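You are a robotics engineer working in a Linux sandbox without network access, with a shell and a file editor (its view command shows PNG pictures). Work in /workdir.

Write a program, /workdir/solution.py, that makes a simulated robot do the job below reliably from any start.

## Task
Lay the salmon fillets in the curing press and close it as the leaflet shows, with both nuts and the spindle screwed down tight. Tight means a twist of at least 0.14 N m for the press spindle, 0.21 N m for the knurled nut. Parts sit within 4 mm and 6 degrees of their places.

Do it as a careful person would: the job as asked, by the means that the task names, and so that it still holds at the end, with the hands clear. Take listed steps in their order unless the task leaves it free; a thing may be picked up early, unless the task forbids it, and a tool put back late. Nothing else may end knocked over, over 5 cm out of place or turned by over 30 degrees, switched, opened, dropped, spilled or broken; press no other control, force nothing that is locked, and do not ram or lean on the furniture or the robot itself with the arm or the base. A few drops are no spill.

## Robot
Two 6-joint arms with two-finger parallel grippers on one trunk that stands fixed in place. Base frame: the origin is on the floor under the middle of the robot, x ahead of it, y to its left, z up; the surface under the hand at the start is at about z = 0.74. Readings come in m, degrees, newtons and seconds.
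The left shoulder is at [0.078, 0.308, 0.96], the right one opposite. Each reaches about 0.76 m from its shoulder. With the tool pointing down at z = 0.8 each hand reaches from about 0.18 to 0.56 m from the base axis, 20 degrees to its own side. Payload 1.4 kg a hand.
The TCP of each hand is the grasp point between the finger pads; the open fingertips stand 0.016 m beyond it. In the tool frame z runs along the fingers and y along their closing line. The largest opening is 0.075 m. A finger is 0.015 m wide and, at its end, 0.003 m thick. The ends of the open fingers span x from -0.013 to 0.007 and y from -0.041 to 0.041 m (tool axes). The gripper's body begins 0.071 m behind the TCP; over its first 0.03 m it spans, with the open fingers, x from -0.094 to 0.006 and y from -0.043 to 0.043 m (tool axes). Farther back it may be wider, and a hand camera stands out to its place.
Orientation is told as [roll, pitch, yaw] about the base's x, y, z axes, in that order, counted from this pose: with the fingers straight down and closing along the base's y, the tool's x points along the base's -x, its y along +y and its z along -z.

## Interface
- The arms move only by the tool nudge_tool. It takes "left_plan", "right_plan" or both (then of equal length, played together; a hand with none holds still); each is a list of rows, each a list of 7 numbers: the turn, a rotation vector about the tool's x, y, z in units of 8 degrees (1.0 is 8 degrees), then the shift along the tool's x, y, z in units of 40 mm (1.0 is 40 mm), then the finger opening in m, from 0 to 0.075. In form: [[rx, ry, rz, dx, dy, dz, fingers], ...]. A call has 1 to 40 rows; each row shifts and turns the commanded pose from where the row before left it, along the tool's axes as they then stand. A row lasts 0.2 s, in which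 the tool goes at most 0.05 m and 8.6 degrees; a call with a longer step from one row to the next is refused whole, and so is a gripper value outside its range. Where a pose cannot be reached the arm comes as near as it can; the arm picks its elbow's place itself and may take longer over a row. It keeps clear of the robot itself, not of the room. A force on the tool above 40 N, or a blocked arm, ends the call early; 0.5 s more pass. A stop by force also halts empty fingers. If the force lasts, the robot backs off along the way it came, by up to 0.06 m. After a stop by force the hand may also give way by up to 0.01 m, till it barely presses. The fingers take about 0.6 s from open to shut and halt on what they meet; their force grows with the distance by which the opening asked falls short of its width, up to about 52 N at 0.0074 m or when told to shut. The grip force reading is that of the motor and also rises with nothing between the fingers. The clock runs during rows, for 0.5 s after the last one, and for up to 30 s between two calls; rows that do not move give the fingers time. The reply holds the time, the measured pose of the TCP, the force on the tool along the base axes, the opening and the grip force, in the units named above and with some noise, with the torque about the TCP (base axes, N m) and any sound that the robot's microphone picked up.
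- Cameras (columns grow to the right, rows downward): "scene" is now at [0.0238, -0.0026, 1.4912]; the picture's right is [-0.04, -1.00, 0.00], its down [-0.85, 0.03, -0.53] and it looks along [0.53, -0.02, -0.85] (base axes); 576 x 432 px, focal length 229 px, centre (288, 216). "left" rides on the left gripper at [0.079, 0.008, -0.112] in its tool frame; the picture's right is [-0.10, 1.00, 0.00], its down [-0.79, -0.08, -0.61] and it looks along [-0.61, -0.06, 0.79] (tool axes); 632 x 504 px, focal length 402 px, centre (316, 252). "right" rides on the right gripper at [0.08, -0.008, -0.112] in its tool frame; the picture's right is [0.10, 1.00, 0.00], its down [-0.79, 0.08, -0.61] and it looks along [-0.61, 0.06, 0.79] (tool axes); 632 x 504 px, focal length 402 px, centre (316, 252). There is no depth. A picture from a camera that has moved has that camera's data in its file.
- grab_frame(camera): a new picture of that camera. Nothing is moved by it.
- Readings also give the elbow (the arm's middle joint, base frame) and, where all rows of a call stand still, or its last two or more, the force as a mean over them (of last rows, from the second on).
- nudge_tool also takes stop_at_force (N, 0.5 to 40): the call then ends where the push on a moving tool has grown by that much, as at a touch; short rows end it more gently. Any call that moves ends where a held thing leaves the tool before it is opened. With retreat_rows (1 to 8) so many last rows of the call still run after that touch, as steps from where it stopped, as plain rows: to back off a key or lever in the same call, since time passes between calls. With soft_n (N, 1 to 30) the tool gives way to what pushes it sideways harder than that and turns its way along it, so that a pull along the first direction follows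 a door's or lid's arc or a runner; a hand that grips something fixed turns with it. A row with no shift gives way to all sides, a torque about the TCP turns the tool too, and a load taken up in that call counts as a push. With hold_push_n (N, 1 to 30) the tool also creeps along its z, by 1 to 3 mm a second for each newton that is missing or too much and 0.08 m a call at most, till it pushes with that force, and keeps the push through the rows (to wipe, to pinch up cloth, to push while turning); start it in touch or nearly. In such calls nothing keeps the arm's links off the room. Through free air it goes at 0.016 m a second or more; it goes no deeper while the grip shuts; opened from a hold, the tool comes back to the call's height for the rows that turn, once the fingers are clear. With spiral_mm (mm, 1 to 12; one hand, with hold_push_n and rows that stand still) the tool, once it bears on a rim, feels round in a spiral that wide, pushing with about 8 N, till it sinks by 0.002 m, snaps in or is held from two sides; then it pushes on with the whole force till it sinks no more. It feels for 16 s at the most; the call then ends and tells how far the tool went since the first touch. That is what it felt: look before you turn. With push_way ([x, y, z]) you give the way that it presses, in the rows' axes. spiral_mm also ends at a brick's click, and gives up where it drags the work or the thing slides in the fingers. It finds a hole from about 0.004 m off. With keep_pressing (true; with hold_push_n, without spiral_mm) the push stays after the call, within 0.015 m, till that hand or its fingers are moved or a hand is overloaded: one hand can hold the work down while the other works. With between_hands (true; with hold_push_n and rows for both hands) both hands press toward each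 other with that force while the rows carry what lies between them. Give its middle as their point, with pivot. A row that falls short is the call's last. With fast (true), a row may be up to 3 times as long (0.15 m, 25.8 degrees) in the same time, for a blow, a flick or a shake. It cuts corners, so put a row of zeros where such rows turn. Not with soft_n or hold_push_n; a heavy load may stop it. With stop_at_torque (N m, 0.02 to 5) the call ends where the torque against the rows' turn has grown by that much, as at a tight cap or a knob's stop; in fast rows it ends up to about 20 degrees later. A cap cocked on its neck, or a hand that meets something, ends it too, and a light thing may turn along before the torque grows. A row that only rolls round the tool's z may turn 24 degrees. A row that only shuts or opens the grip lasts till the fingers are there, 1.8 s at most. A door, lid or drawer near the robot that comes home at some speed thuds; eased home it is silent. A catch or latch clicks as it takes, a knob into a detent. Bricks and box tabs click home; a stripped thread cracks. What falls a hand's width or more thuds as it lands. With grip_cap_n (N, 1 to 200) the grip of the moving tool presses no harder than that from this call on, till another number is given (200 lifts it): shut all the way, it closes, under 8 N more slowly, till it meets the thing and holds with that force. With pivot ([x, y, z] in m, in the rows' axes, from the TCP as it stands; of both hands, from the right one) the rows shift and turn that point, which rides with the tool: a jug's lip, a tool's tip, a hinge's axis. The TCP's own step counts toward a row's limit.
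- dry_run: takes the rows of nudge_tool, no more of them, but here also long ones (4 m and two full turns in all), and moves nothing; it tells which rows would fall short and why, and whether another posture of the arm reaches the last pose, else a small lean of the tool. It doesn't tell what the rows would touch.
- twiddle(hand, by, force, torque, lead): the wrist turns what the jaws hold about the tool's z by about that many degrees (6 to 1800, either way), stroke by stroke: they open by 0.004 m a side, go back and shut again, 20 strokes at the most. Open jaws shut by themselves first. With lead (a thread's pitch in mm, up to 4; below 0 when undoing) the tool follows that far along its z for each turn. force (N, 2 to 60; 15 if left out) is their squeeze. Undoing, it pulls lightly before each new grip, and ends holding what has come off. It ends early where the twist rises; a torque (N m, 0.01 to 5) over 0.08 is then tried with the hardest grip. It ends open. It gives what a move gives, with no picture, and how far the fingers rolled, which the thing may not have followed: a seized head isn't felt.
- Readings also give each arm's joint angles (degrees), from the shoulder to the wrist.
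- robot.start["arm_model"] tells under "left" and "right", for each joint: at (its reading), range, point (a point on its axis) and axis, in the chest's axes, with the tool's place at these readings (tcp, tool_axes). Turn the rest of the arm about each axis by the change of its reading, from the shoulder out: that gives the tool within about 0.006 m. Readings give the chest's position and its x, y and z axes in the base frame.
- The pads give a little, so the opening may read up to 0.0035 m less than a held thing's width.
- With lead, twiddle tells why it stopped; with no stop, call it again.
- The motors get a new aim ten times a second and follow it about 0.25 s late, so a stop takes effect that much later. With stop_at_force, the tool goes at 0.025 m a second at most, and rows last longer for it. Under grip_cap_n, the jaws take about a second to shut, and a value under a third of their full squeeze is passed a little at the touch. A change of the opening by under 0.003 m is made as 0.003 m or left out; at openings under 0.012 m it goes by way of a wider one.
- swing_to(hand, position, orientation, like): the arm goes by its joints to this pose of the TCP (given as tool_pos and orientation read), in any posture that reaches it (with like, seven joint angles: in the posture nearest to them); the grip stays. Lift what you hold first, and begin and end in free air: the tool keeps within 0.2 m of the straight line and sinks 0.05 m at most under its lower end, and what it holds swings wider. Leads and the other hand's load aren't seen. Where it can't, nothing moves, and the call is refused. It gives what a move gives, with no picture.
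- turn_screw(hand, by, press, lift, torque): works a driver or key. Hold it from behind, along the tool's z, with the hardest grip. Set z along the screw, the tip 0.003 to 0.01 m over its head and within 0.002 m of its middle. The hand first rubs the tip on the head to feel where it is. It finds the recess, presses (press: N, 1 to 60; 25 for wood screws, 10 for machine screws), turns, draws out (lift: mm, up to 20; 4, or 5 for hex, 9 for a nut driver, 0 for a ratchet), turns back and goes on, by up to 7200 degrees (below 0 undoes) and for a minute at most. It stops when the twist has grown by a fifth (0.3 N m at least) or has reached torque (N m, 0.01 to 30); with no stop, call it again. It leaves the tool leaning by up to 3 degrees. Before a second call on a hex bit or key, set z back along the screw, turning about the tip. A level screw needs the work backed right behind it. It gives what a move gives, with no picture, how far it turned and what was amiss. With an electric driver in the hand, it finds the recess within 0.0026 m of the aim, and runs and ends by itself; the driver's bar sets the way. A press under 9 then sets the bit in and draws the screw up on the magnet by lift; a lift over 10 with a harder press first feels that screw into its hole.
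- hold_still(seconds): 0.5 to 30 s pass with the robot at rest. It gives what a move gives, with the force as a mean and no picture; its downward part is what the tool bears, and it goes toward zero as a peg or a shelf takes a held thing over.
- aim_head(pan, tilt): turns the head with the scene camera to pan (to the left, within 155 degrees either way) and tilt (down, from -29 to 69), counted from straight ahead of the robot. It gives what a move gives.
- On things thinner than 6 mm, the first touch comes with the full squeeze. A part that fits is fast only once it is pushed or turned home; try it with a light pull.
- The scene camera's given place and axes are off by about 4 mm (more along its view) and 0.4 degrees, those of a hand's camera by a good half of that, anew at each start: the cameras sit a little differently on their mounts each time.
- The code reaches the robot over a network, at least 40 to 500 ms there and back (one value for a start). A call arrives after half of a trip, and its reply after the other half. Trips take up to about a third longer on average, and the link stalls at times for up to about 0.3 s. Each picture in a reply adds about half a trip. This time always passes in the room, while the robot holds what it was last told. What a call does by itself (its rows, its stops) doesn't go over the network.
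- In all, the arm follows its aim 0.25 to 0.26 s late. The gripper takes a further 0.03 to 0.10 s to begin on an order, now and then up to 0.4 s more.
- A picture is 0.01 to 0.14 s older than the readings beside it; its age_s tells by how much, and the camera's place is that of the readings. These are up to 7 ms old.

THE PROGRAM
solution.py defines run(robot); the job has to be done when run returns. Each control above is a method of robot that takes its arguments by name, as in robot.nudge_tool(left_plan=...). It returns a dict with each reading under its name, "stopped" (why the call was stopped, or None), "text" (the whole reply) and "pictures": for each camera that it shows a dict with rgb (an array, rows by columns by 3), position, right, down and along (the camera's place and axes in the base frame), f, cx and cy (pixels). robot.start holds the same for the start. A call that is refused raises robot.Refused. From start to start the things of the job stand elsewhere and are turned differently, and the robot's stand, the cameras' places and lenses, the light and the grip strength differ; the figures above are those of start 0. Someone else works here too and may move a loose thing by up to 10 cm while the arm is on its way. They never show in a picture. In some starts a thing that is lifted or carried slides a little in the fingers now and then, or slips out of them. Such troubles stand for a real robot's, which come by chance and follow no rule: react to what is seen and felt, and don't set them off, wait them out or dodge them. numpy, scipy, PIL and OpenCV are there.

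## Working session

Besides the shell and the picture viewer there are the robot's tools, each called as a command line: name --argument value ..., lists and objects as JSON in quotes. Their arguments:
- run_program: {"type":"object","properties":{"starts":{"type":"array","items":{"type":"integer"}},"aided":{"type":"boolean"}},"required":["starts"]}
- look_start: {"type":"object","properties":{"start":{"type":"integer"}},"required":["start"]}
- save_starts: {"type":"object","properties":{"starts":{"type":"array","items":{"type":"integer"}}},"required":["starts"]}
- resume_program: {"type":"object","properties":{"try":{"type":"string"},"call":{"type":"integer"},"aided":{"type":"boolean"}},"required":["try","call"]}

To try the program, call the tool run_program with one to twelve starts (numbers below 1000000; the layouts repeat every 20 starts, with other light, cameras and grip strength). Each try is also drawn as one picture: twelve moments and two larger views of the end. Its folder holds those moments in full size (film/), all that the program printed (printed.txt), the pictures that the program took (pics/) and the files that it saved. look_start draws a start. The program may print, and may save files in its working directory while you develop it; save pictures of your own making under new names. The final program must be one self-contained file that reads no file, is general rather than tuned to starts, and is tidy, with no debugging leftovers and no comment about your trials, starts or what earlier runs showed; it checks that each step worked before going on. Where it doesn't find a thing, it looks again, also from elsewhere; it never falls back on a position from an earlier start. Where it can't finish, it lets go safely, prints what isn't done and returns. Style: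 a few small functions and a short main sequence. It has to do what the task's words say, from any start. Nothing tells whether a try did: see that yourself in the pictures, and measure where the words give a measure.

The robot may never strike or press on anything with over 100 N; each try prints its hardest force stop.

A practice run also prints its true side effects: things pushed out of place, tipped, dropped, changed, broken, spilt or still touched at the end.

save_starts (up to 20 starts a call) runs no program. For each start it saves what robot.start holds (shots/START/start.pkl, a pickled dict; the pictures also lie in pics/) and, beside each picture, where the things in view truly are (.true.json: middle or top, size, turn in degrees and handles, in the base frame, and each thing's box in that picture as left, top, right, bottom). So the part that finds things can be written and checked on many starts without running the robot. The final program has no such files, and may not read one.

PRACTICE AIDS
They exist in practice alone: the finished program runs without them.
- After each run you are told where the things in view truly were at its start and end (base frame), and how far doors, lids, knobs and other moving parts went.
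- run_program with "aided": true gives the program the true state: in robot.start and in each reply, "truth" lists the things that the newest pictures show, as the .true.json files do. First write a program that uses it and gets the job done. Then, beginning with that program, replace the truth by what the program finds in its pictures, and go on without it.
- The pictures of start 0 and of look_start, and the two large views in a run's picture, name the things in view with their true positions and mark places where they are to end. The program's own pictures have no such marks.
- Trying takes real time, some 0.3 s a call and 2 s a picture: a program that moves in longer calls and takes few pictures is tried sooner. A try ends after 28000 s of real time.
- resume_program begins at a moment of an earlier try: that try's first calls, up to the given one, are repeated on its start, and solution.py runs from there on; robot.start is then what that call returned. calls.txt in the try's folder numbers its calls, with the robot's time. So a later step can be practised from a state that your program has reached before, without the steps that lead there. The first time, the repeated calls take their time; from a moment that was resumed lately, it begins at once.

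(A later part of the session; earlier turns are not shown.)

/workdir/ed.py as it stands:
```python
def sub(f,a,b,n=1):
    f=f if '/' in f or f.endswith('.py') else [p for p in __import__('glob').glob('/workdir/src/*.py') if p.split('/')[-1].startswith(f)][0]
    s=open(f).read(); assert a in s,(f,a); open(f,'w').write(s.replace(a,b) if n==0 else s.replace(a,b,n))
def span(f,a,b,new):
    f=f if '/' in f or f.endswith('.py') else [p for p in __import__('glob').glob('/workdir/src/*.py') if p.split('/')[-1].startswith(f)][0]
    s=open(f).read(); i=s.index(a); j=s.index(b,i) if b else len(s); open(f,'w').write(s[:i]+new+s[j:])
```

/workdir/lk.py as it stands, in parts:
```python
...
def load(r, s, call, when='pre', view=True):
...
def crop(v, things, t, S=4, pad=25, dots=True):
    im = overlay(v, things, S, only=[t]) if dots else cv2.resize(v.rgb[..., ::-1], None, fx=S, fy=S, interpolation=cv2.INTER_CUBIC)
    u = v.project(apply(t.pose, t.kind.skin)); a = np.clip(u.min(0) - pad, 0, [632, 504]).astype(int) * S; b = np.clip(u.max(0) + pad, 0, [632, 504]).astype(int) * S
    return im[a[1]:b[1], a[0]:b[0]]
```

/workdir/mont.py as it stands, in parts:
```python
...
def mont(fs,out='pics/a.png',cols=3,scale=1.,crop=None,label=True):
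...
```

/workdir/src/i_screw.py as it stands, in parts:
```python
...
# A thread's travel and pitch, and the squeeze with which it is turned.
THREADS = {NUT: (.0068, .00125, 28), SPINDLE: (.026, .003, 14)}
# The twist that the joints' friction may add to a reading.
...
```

View /workdir/runs/025_start3/film.png

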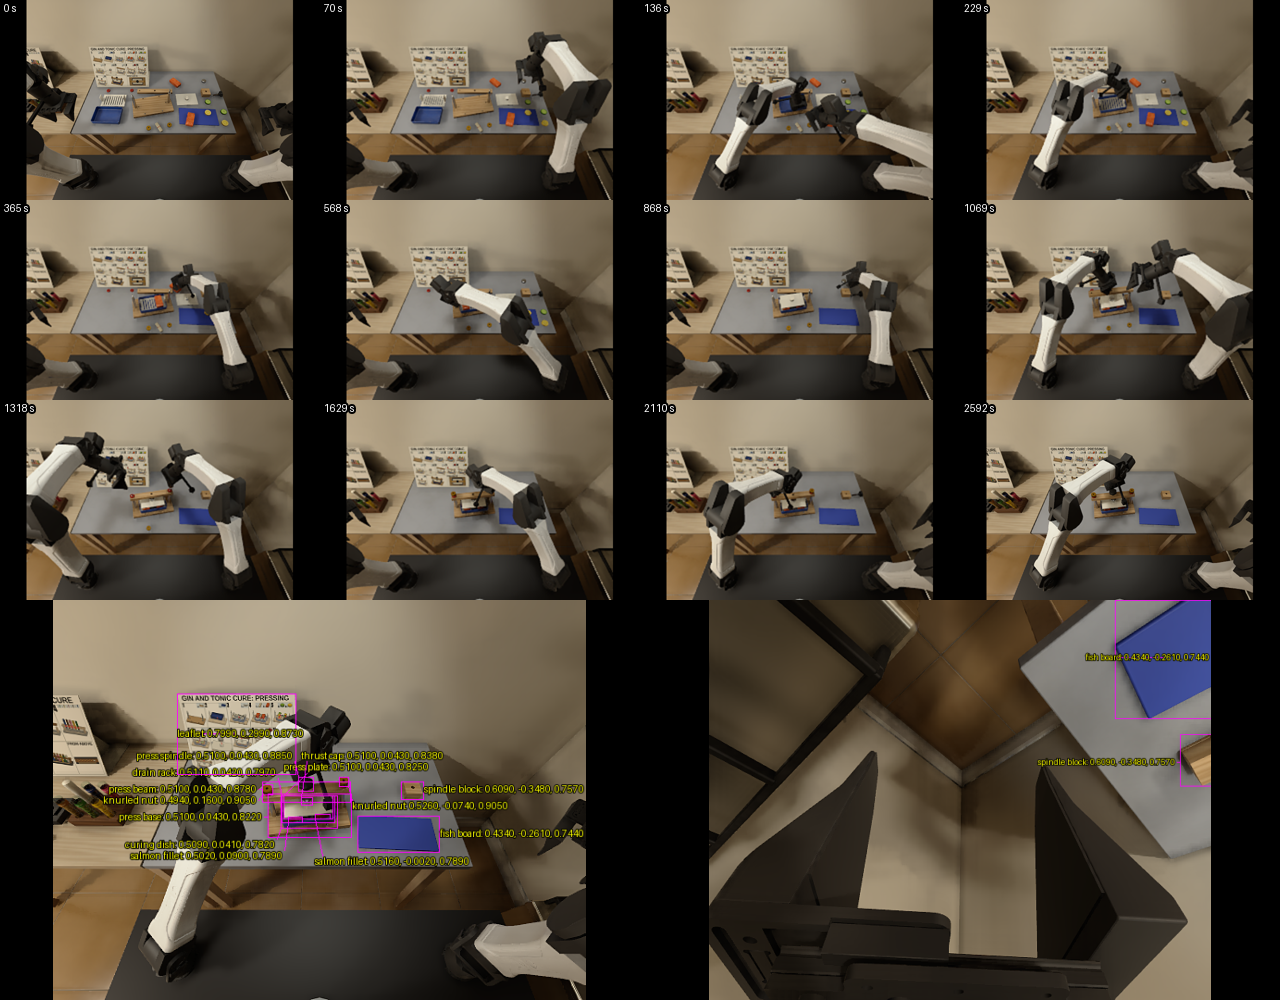

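```bash
cd /workdir
python3 - <<'E'
from ed import *
sub('i_', "SPINDLE: (.026, .003, 14)", "SPINDLE: (.0205, .004, 17)")
E
awk '/SNAP survey/{c++} c>=1' runs/024_start9/log.txt | cut -c1-180 | head -70; cat t21.py
```

```text
[ 32   71.1] SNAP survey
[ 33   74.4] view l dish dist 0.29 az -176 el 49 2s
[ 35   78.5] look l 0.3s w74.9 dish 0.80 err[-1. -0. -0.] tilt 0/0 | low:
[ 35   78.5] TAKE dish [362.7 334.3 739.9] left  cost 0.2 tilt -0 swing 0 open 24 at [ -0.  -57.8  24. ]
[ 37   83.6] look l 0.3s w25.0 dish 0.80 err[-1. -0. -0.] tilt 0/0 | low:
[ 39   86.5] look l 0.3s w25.0 dish 0.84 err[-1. -0. -0.] tilt 0/0 | low:
[ 42   90.5] look l 0.5s w2.6 dish 0.79 err[-1. -0.  1.] tilt 0/0 inhand [-3.5 57.8 27.5] | low:
[ 46  102.1] look l 0.4s w2.6 dish 0.74 err[-0.  0.  0.] tilt 1/1 inhand [-4.1 57.6 27.6] off [ 1.2  5.8 26.2] turn -0.7 lean 0.9 | low:
[ 46  102.1] view r dish dist 0.41 az -103 el 22 1s
[ 48  108.4] look l 0.4s w2.6 dish 0.80 err[-0.  0.  0.] tilt 1/1 inhand [-4.2 57.6 27.6] off [ 0.9  5.8 26.2] turn -0.8 lean 0.8 | low:
[ 49  108.4] look r 0.4s w74.9 dish 0.83 err[ 0.  8. -3.] tilt 1/1 inhand [ 4.1 57.7 30.4] off [ 9.2  5.5 23.3] turn -0.1 lean 0.6 | low:
[ 50  111.6] trim [ 5.1 -9.4  6.7]11.3 -> [-0.2  2.1 -1.3]2.9 1 calls
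[ 51  111.6] look l 0.4s w2.6 dish 0.68 err[ 0.  7. -2.] tilt 3/2 inhand [ 2.4 57.7 29.8] off [-3.4 -0.4 31.7] turn -1.2 lean 2.7 | low: plate0.4
[ 52  111.6] look r 0.4s w74.9 dish 0.83 err[ 0.  7. -2.] tilt 2/2 inhand [ 2.1 57.7 29.3] off [-3.7 -0.5 32.1] turn -1.1 lean 2.1 | low:
[ 53  114.5] trim [-0.3  3.7 -2.1]5.0 -> [ 0.5 -0.4  0.8]2.0 1 calls
[ 54  114.5] look l 0.4s w2.6 dish 0.72 err[ 1.  9. -3.] tilt 2/1 inhand [ 1.8 57.7 29. ] off [ 0.2  1.1 29.5] turn -0.9 lean 2.0 | low:
[ 55  114.5] look r 0.2s w74.9 dish 0.87 err[ 1.  9. -3.] tilt 1/1 inhand [ 1.9 57.7 28.9] off [ 0.2  1.1 29.5] turn -0.8 lean 1.5 | low:
[ 57  117.7] look l 0.4s w2.6 dish 0.78 err[-0.  7. -2.] tilt 1/1 inhand [ 1.6 57.7 28.7] off [-2.2  1.3 11.8] turn -0.3 lean 1.0 | low:
[ 58  117.7] look r 0.4s w74.9 dish 0.80 err[-0.  7. -2.] tilt 1/1 inhand [ 1.5 57.7 28.8] off [-2.4  1.4 11.6] turn -0.3 lean 0.8 | low:
[ 59  120.6] trim [1.5 2.4 0.4]3.1 -> [ 0.1  0.9 -0.7]1.4 1 calls
[ 61  122.5] look l 0.4s w2.6 dish 0.76 err[ 1.  8. -3.] tilt 1/1 inhand [ 1.1 57.7 28.5] off [-1.   2.5  5.3] turn 0.0 lean 1.5 | low:
[ 62  122.5] look r 0.2s w74.9 dish 0.87 err[-0.  7. -3.] tilt 1/1 inhand [ 1.1 57.8 28.2] off [-1.1  2.5  5.4] turn -0.0 lean 0.8 | low:
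[ 64  126.8] trim [ 2.5  1.1 -3.4]3.5 -> [ 1.  -0.4 -2. ]2.0 2 calls
[ 67  130.2] look r 0.3s w74.9 dish 0.72 err[ 1. 13. -4.] tilt 1/3 off [ 4.4 -0.1  1. ] turn -0.1 lean 0.9 | low:
[ 68  135.9] view l dish dist 0.29 az 148 el 43 2s
[ 70  141.4] look l 0.6s w74.6 dish 0.76 err[ 3. -0. -3.] tilt 3/3 off [-9.1 -2.5  2. ] turn -0.9 lean 3.0 | low:
[ 70  141.4] PRINT curing dish: the curing dish has moved
[ 70  141.4] view l dish dist 0.29 az 147 el 43 2s
[ 72  146.2] look l 0.4s w74.6 dish 0.67 err[ 3.  1. -3.] tilt 3/3 off [-8.4 -3.   1.8] turn -1.2 lean 3.3 | low: sachet0.1
[ 72  146.2] NOT SEATED dish [-8.4 -3.   1.8] turn -1.2 lean 3.3
[ 72  146.2] TAKE dish [457.   43.3 765.9] left  cost 0.2 tilt 10 swing 0 open 24 at [ -0.  -57.8  24. ]
[ 74  151.4] look l 0.3s w24.0 dish 0.83 err[ 0.  1. -1.] tilt 3/3 off [-8.4  0.3  3.8] turn -0.9 lean 3.0 | low: spindl0.5
[ 75  153.6] trim [-6.4 -1.8  1.9]7.0 -> [-0.6 -1.4  0.8]1.9 1 calls
[ 77  155.9] look l 0.2s w24.0 dish 0.85 err[ 0.  1. -1.] tilt 3/3 off [-8.2  0.5  4. ] turn -0.9 lean 3.0 | low: plate0.3
[ 78  157.9] trim [-3.2  1.7  0.7]3.8 -> [-0.1 -0.5 -0.5]0.6 1 calls
[ 81  161.3] look l 0.4s w2.6 dish 0.74 err[-0. -0.  0.] tilt 3/2 inhand [ 0.2 57.4 29.2] off [-7.2  5.1 36.5] turn -1.0 lean 3.2 | low: cap0.5
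[ 85  168.3] look l 0.2s w2.6 dish 0.83 err[ 0. -0. -0.] tilt 0/1 inhand [-0.1 57.4 29.1] off [-2.3  2.9 28.6] turn -0.3 lean 0.5 | low: plate0.5
[ 85  168.3] view r dish dist 0.41 az -103 el 22 1s
[ 87  174.9] look l 0.2s w2.6 dish 0.87 err[ 0. -0. -0.] tilt 0/1 inhand [-0.4 57.4 29. ] off [-2.5  3.  28.8] turn -0.4 lean 0.4 | low: plate0.3
[ 88  174.9] look r 0.4s w74.9 dish 0.81 err[ 1.  9. -3.] tilt 2/1 inhand [ 9.4 57.5 30. ] off [ 6.9  2.7 26.2] turn 0.7 lean 1.6 | low:
[ 89  177.6] trim [ 2.5 -6.9  3.8]8.4 -> [ 0.9 -0.8  1.6]1.8 1 calls
[ 90  177.6] look l 0.4s w2.6 dish 0.65 err[ 0.  5. -2.] tilt 3/1 inhand [ 5.2 57.2 30. ] off [-2.9  1.  29.3] turn -0.5 lean 2.9 | low: plate0.2
[ 91  177.6] look r 0.4s w74.9 dish 0.72 err[ 0.  3. -1.] tilt 1/1 inhand [ 3.8 57.4 28.5] off [-4.1  0.8 30.5] turn -0.6 lean 0.7 | low:
[ 92  180.5] trim [ 0.9  4.1 -0.5]4.8 -> [-0.6  0.5 -0.4]1.0 1 calls
[ 93  180.5] look l 0.4s w2.6 dish 0.73 err[ 0.  4. -1.] tilt 1/1 inhand [ 3.2 57.3 28.7] off [-1.  -0.1 30.5] turn -0.3 lean 1.0 | low: spindl0.4
[ 94  180.5] look r 0.4s w74.9 dish 0.83 err[ 1. 10. -4.] tilt 1/1 inhand [10.2 57.6 30.7] off [ 5.5 -0.4 27.4] turn 0.4 lean 1.3 | low:
[ 95  183.4] trim [-0.6 -5.5  2.6]6.2 -> [-0.1 -0.8  0.9]1.4 1 calls
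[ 97  185.4] look l 0.4s w2.6 dish 0.70 err[ 0.  5. -3.] tilt 4/0 inhand [ 4.8 57.  30.3] off [-3.2  2.8 10.5] turn -0.5 lean 3.6 | low: plate0.4
[ 98  185.4] look r 0.3s w74.9 dish 0.86 err[ 1. 10. -4.] tilt 1/0 inhand [10.7 57.4 30.2] off [2.6 2.3 9.6] turn 0.4 lean 0.6 | low:
[100  189.7] trim [ 2.2 -2.7  2.4]4.1 -> [-0.2 -0.2 -0.1]0.9 2 calls
[101  189.7] look l 0.4s w2.6 dish 0.58 err[-0.  6. -2.] tilt 4/1 inhand [ 5.6 57.1 30.1] off [-4.4  0.1 13. ] turn -0.4 lean 4.2 | low:
[102  189.7] look r 0.3s w74.9 dish 0.87 err[ 0. 10. -3.] tilt 0/1 inhand [10.7 57.5 30.4] off [ 0.5 -0.4 11.8] turn 0.4 lean 0.3 | low:
[104  192.6] look l 0.3s w2.6 dish 0.64 err[ 4.  5. -7.] tilt 5/1 inhand [ 5.6 62.3 33. ] off [-4.2 -3.4  0.9] turn -1.1 lean 4.8 | low:
[105  192.6] look r 0.4s w74.9 dish 0.77 err[ 3. 12. -6.] tilt 1/1 inhand [13.7 60.3 29.9] off [ 4.3 -1.5  2.4] turn -1.4 lean 1.0 | low:
[108  198.6] trim [-1.7 -4.2 -0.4]5.9 -> [-2.   0.4 -1.2]2.2 3 calls
[111  202.0] look r 0.2s w74.9 dish 0.84 err[ 4. 13. -5.] tilt 2/3 off [-0.3 -1.8 -0.1] turn 0.2 lean 1.7 | low:
[112  207.7] view l dish dist 0.29 az 148 el 43 2s
[114  213.1] look l 1.4s w74.9 dish 0.54 err[ 4. 13. -5.] tilt 2/3 off [-0.3 -1.8 -0.1] turn 0.2 lean 1.7 | low: dish0.5
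[114  213.1] SEATED dish [-0.3 -1.8 -0.1] turn 0.2 lean 1.7
[115  215.9] SNAP 0 curing dish
[115  215.9] SEATED dish [-0.3 -1.8 -0.1] turn 0.2 lean 1.7
[115  215.9] view l rack dist 0.28 az -174 el 51 2s
[117  220.7] look l 0.2s w74.9 rack 0.99 err[-1.  0. -0.] tilt 0/0 | low: dish0.5
[117  220.7] TAKE rack [502.  324.9 740.2] left  cost 1.1 tilt 45 swing 0 open 25 at [84.2  0.  45. ]
[119  224.1] look l 0.2s w25.2 rack 0.90 err[-1.  0. -0.] tilt 0/0 | low:
[120  226.2] trim [-3.6  2.4  1.3]4.5 -> [-0.2  1.9  1. ]2.1 1 calls
[122  228.5] look l 0.2s w25.2 rack 0.93 err[-1.  0. -0.] tilt 0/0 | low:
[123  230.5] trim [-0.7  3.2 -0.4]3.4 -> [-1.3  0.2 -0.4]1.5 1 calls
[126  233.9] look l 0.2s w3.1 rack 0.89 err[-0.  1.  1.] tilt 0/0 inhand [ 31.2 -83.8  37.2] | low:
[130  242.0] look l 0.3s w3.1 rack 0.90 err[ 1. -0.  0.] tilt 1/1 inhand [ 31.3 -83.6  37.3] off [ 2.   3.5 46.4] turn -0.1 lean 0.7 | low: dish0.5
from lib import *
V,TH=pickle.load(open('runs/017_start0/views.pkl','rb'))
G=dict(bl=280,bw=150,b0=3.6,b1=24,br=2.4,pd=17.9,p1=128.4,sd=7.7,gd=6.5,g1=28,gx=60,gy=64.6,gX=97.6,sx=118,
 dl=184,dw=118,dr=11,d1=36,il=179,iw=113,ir=8.5,el=183,ew=117,e0=1,
 rl=172,rw=106,r1=8.3,sl=5,sw=79,tx=84.2,tw=32,tt=3,t1=58,
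 al=69.5,aw=22,a0=0,a1=18,ar=7.5, fl=94,fw=47,f0=0,f1=25,fr=2,
 ld=42,l0=0,l1=9.8,cd=40.5,c0=0,c1=9.8,pl=156,pw=104,q0=0,q1=7,od=27.5,o1=26,kd=37.2,k0=0,k1=14.5,
 ml=272,mw=38,m0=0,m1=20,mr=1,mh=12,mH=8.5,Cd=28,C0=0,C1=9,Ch=8.3,nd=30,n0=4.5,n1=16,nh=8,
 Sd=45,S0=61,S1=74,hd=20,h0=52,td=11.6,Bl=60,B0=0,B1=34,Br=1,Bh=13,Ol=260,Ow=126,O1=8,Or=2,Oz=0)
known=dict(bl=.15,bw=.15,dl=.2,dw=.2,d1=.2,rl=.2,rw=.2,t1=.2,pl=.2,pw=.2,o1=.2,ml=.2,mw=.2,m1=.2,C1=.2,n1=.15,l1=.3,c1=.3,b1=.3,sx=.3)
def model(g):
    globals().update({'_'+k:v for k,v in g.items()})
    return {BASE:[slab(_bl,_bw,_b0,_b1,'stbvr',_br),*(drum(_pd,_b1,_p1,'stbv',s*_sx) for s in ENDS),*(drum(_sd,_p1,163,'sv',s*_sx) for s in ENDS),*(drum(_gd,_b1,_g1,'sbv',s*x,y) for s in ENDS for x,y in((_gX,0),(_gx,_gy),(_gx,-_gy)))],
    DISH:[slab(_dl,_dw,2,_d1,'tv',_dr),slab(_il,_iw,0,_d1,'h',_ir),slab(_el,_ew,_e0,3,'b',_dr)],
    RACK:[slab(_rl,_rw,0,_r1,'st'),*(slab(_sl,_sw,0,_r1,'h',x=16*i) for i in range(-4,5)),*(slab(_tt,_tw,_r1,_t1,'stv',x=s*_tx) for s in ENDS)],
    SACHET:[slab(_al,_aw,_a0,_a1,'stbvor',_ar)],FILLET:[slab(_fl,_fw,_f0,_f1,FM,_fr)],LEMON:[drum(_ld,_l0,_l1,'stbv')],CUCUMBER:[drum(_cd,_c0,_c1,'stbv')],
    PLATE:[slab(_pl,_pw,_q0,_q1,'stbv'),drum(_od,_q1,_o1,'stbv')],CAP:[drum(_kd,_k0,_k1,'stbv')],
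    BEAM:[slab(_ml,_mw,_m0,_m1,'stbvr',_mr),drum(_mh,0,_m1,'h'),*(drum(_mH,0,_m1,'h',s*_sx) for s in ENDS)],
    COLLAR:[drum(_Cd,_C0,_C1,'stbv'),drum(_Ch,0,_C1,'h')],NUT:[drum(_nd,_n0,_n1,'stbv'),drum(_nh,0,_n1,'h')],
    SPINDLE:[drum(_Sd,_S0,_S1,'stbvok'),drum(_hd,_h0,61,'sbvo'),drum(_td,0,_h0,'sbvo')],BLOCK:[slab(_Bl,_Bl,_B0,_B1,'stbvr',_Br),drum(_Bh,0,_B1,'h')],
    BOARD:[slab(_Ol,_Ow,_Oz,_O1,'stbvr',_Or)]}
FM=sys.argv[1] if len(sys.argv)>1 else 'stbvor'
def rows(p): return np.array([r for piece in p for r in edges_of(*piece)])
things=[Thing(KINDS[n],T) for n,T in TH]
tr=truth(V)
for t in things:
    if t.kind is NUT and t.place[2,3]>.75: t.place=shift(.3575,-.059,.74)
    if t.kind not in (SPINDLE,LEAFLET): t.place=level(t.place,{DISH:.764,RACK:t.place[2,3],SACHET:t.place[2,3],FILLET:.748}.get(t.kind,.74))
class Own:
    def take_place(s,t): pass
views=[]
for v in V:
    o=Own(); o.camera=v['camera']; w=View(dict(rgb=v['rgb'],f=v['f'],cx=v['centre'][0]+.5,cy=v['centre'][1]+.5,right=[1,0,0],down=[0,1,0],along=[0,0,1],position=[0,0,0]),o); w.free=v['free']; views.append(w)
def outl(view,thing,R,k=None):
    pose=thing.pose; C=inv(view.owner.camera)@pose
    points,along,n1,n2=(R[:,i:i+3] for i in (0,3,6,9)); rays=inv(C)[:3,3]-points
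    first,second=(rays*n1).sum(1)>0,(rays*n2).sum(1)>0
    out=np.where((first==second)[:,None],n1+n2,np.cross(along,rays)); out*=(np.sign((out*(n1+n2)).sum(1))/(norm(out,axis=1)+1e-9))[:,None]
    points=points+out*R[:,13:]
    if k is not None: return points[k]
    k=np.flatnonzero(np.where(R[:,12]>0,first!=second,first|second))
    cells=np.round(view.pixels(apply(C,points[k]))/2.5).astype(int)@[1,9999]; k=k[np.unique(cells,return_index=True)[1]]
    if thing.kind is SPINDLE: k=k[~thing.kind.hides(inv(C)[:3,3],(points+.0025*out-rays)[k])]
    k=k[view.visible(apply(pose,points[k]),[t for t in things if t is not thing or (not R[0,12] and t.kind is not FILLET)])]
    return k,points[k],along[k]
keys=list(G); g0=np.array([G[k] for k in keys],float); ng=len(keys); nt=len(things); N=ng+6*nt+6*len(views)
for it,reach in enumerate((6,5,5,4,4,3,3,3,2,2,2)):
    M=model(G); R={k:rows(p) for k,p in M.items()}; dR={}
    for k,p in M.items():
        if k is not DISH: k.solids=np.array([s for s,m in p if 's' in m]); k.faces=[faces_of(s) for s in k.solids]
    for j,key in enumerate(keys):
        for e in (.003,-.003):
            M2=model({**G,key:G[key]+e}); ok=True
            for k in M:
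                if any((a[0]!=b[0]).any() for a,b in zip(M[k],M2[k])):
                    r2=rows(M2[k])
                    if r2.shape==R[k].shape: dR.setdefault(k,{})[j]=(r2,e)
                    else: ok=False
            if ok: break
    H=np.zeros((N,N)); b=np.zeros(N); res={}
    for vi,view in enumerate(views):
        for ti,t in enumerate(things):
            if t.kind not in R or norm(t.pose[:3,3]-view.owner.camera[:3,3])>.5: continue
            k,P,D=outl(view,t,R[t.kind])
            if len(k)<8: continue
            C=inv(view.owner.camera)@t.pose; u,n,J=view.trace(P,D,C); d,c=view.edges(u,n,reach)
            w=np.minimum(c/.06,1)**2/(1+(d/(.4*reach))**2)**2*.3
            cols=[J,-J@adjoint(inv(C))]; idx=[*(ng+6*ti+np.arange(6)),*(ng+6*nt+6*vi+np.arange(6))]
            for j,(r2,e) in dR[t.kind].items(): cols.append((((outl(view,t,r2,k)-P)/e)*J[:,:3]).sum(1)[:,None]); idx.append(j)
            J=np.hstack(cols); H[np.ix_(idx,idx)]+=J.T@(J*w[:,None]); b[idx]+=J.T@(w*d)
            res.setdefault(t.kind.name,[]).extend((d/norm(J[:,:3],axis=1)*1000)[c>.03])
    free=it>=2
    pr=[1/known.get(k,2)**2 if free else 1e6 for k in keys]
    for t in things: pr+=list(1/spread((9,9,9 if t.kind in (SPINDLE,RACK,SACHET) else .01),(9,9,9) if t.kind is SPINDLE else (.001,.001,9))**2*[1,1,1,1,1,1]*np.where(np.arange(6)==2,1 if t.kind in (SPINDLE,RACK,SACHET) else 1e4,1))
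    pr=np.r_[pr,np.tile(1/spread(5,1)**2,len(views))]
    x=np.r_[[G[k] for k in keys]-g0,np.zeros(N-ng)]
    dx=solve(H+np.diag(pr),b-pr*x)
    for j,k in enumerate(keys): G[k]+=dx[j]
    for ti,t in enumerate(things): t.place=t.place@twist(dx[ng+6*ti:][:6])
    for vi,v in enumerate(views): v.owner.camera=v.owner.camera@twist(dx[ng+6*nt+6*vi:][:6])
print({k:round(float(v),1) for k,v in G.items()})
print({k[-6:]:round(float(np.median(np.abs(v))),2) for k,v in res.items()})
b=[x for x in tr if x['name']=='press base'][0]; A=shift(*b['centre'][:2],.74)@spin('z',b['yaw']); E=things[0].pose
if A[:3,0]@E[:3,0]<0: A=A@spin('z',180)
for t in things:
    c=apply(A@inv(E)@t.pose,[0,0,t.kind.height/2]); d=[c-x['centre'] for x in tr if x['name']==t.kind.name]
    if d: print(t.kind.name[-6:],(min(d,key=norm)*1000).round(1),round(t.pose[2,3]*1000-740,1),end='; ')
for k,p in model(G).items(): k.edges=rows(p)
ims=[cv2.rotate(overlay(views[i],things,2)[:640],cv2.ROTATE_180)[y:y+360,x:x+620] for i,x,y in ((34,400,150),(35,450,150),(39,350,150),(43,350,200),(29,300,150),(17,0,250))]
mont(ims,cols=3)
```

```bash
cd /workdir && cat > t32.py <<'E'
from lk import *
ims=[]
for s,call,when in ((9,49,'pre'),(9,49,'post'),(9,35,'post'),(9,48,'post')):
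    cell,arm,v,R=load(24,s,call,when)
    t=cell.stock[2]
    ims.append(crop(v,cell.world.things,t,S=5 if call==49 else 3,pad=12))
    if when=='pre': ims.append(crop(v,cell.world.things,t,S=5,pad=12,dots=False))
mont(ims,cols=3)
E
python3 t32.py; cat mont.py
```

```text
import sys,cv2,numpy as np,os
def mont(fs,out='pics/a.png',cols=3,scale=1.,crop=None,label=True):
    ims=[]
    for f in fs:
        im=cv2.imread(f) if isinstance(f,str) else f
        if crop: im=im[crop[1]:crop[3],crop[0]:crop[2]]
        im=cv2.resize(im,None,fx=scale,fy=scale,interpolation=cv2.INTER_CUBIC if scale>1 else cv2.INTER_AREA)
        if label and isinstance(f,str): cv2.putText(im,os.path.basename(f)[:-4],(4,14),0,.45,(0,255,255),1)
        ims.append(im)
    h=max(i.shape[0] for i in ims);w=max(i.shape[1] for i in ims)
    W=np.zeros((h*((len(ims)+cols-1)//cols),w*min(cols,len(ims)),3),np.uint8)
    for k,i in enumerate(ims): W[h*(k//cols):h*(k//cols)+i.shape[0],w*(k%cols):w*(k%cols)+i.shape[1]]=i
    cv2.imwrite('/workdir/'+out,W)
if __name__=='__main__':
    mont(sys.argv[3:],cols=int(sys.argv[1]),scale=float(sys.argv[2]))
```

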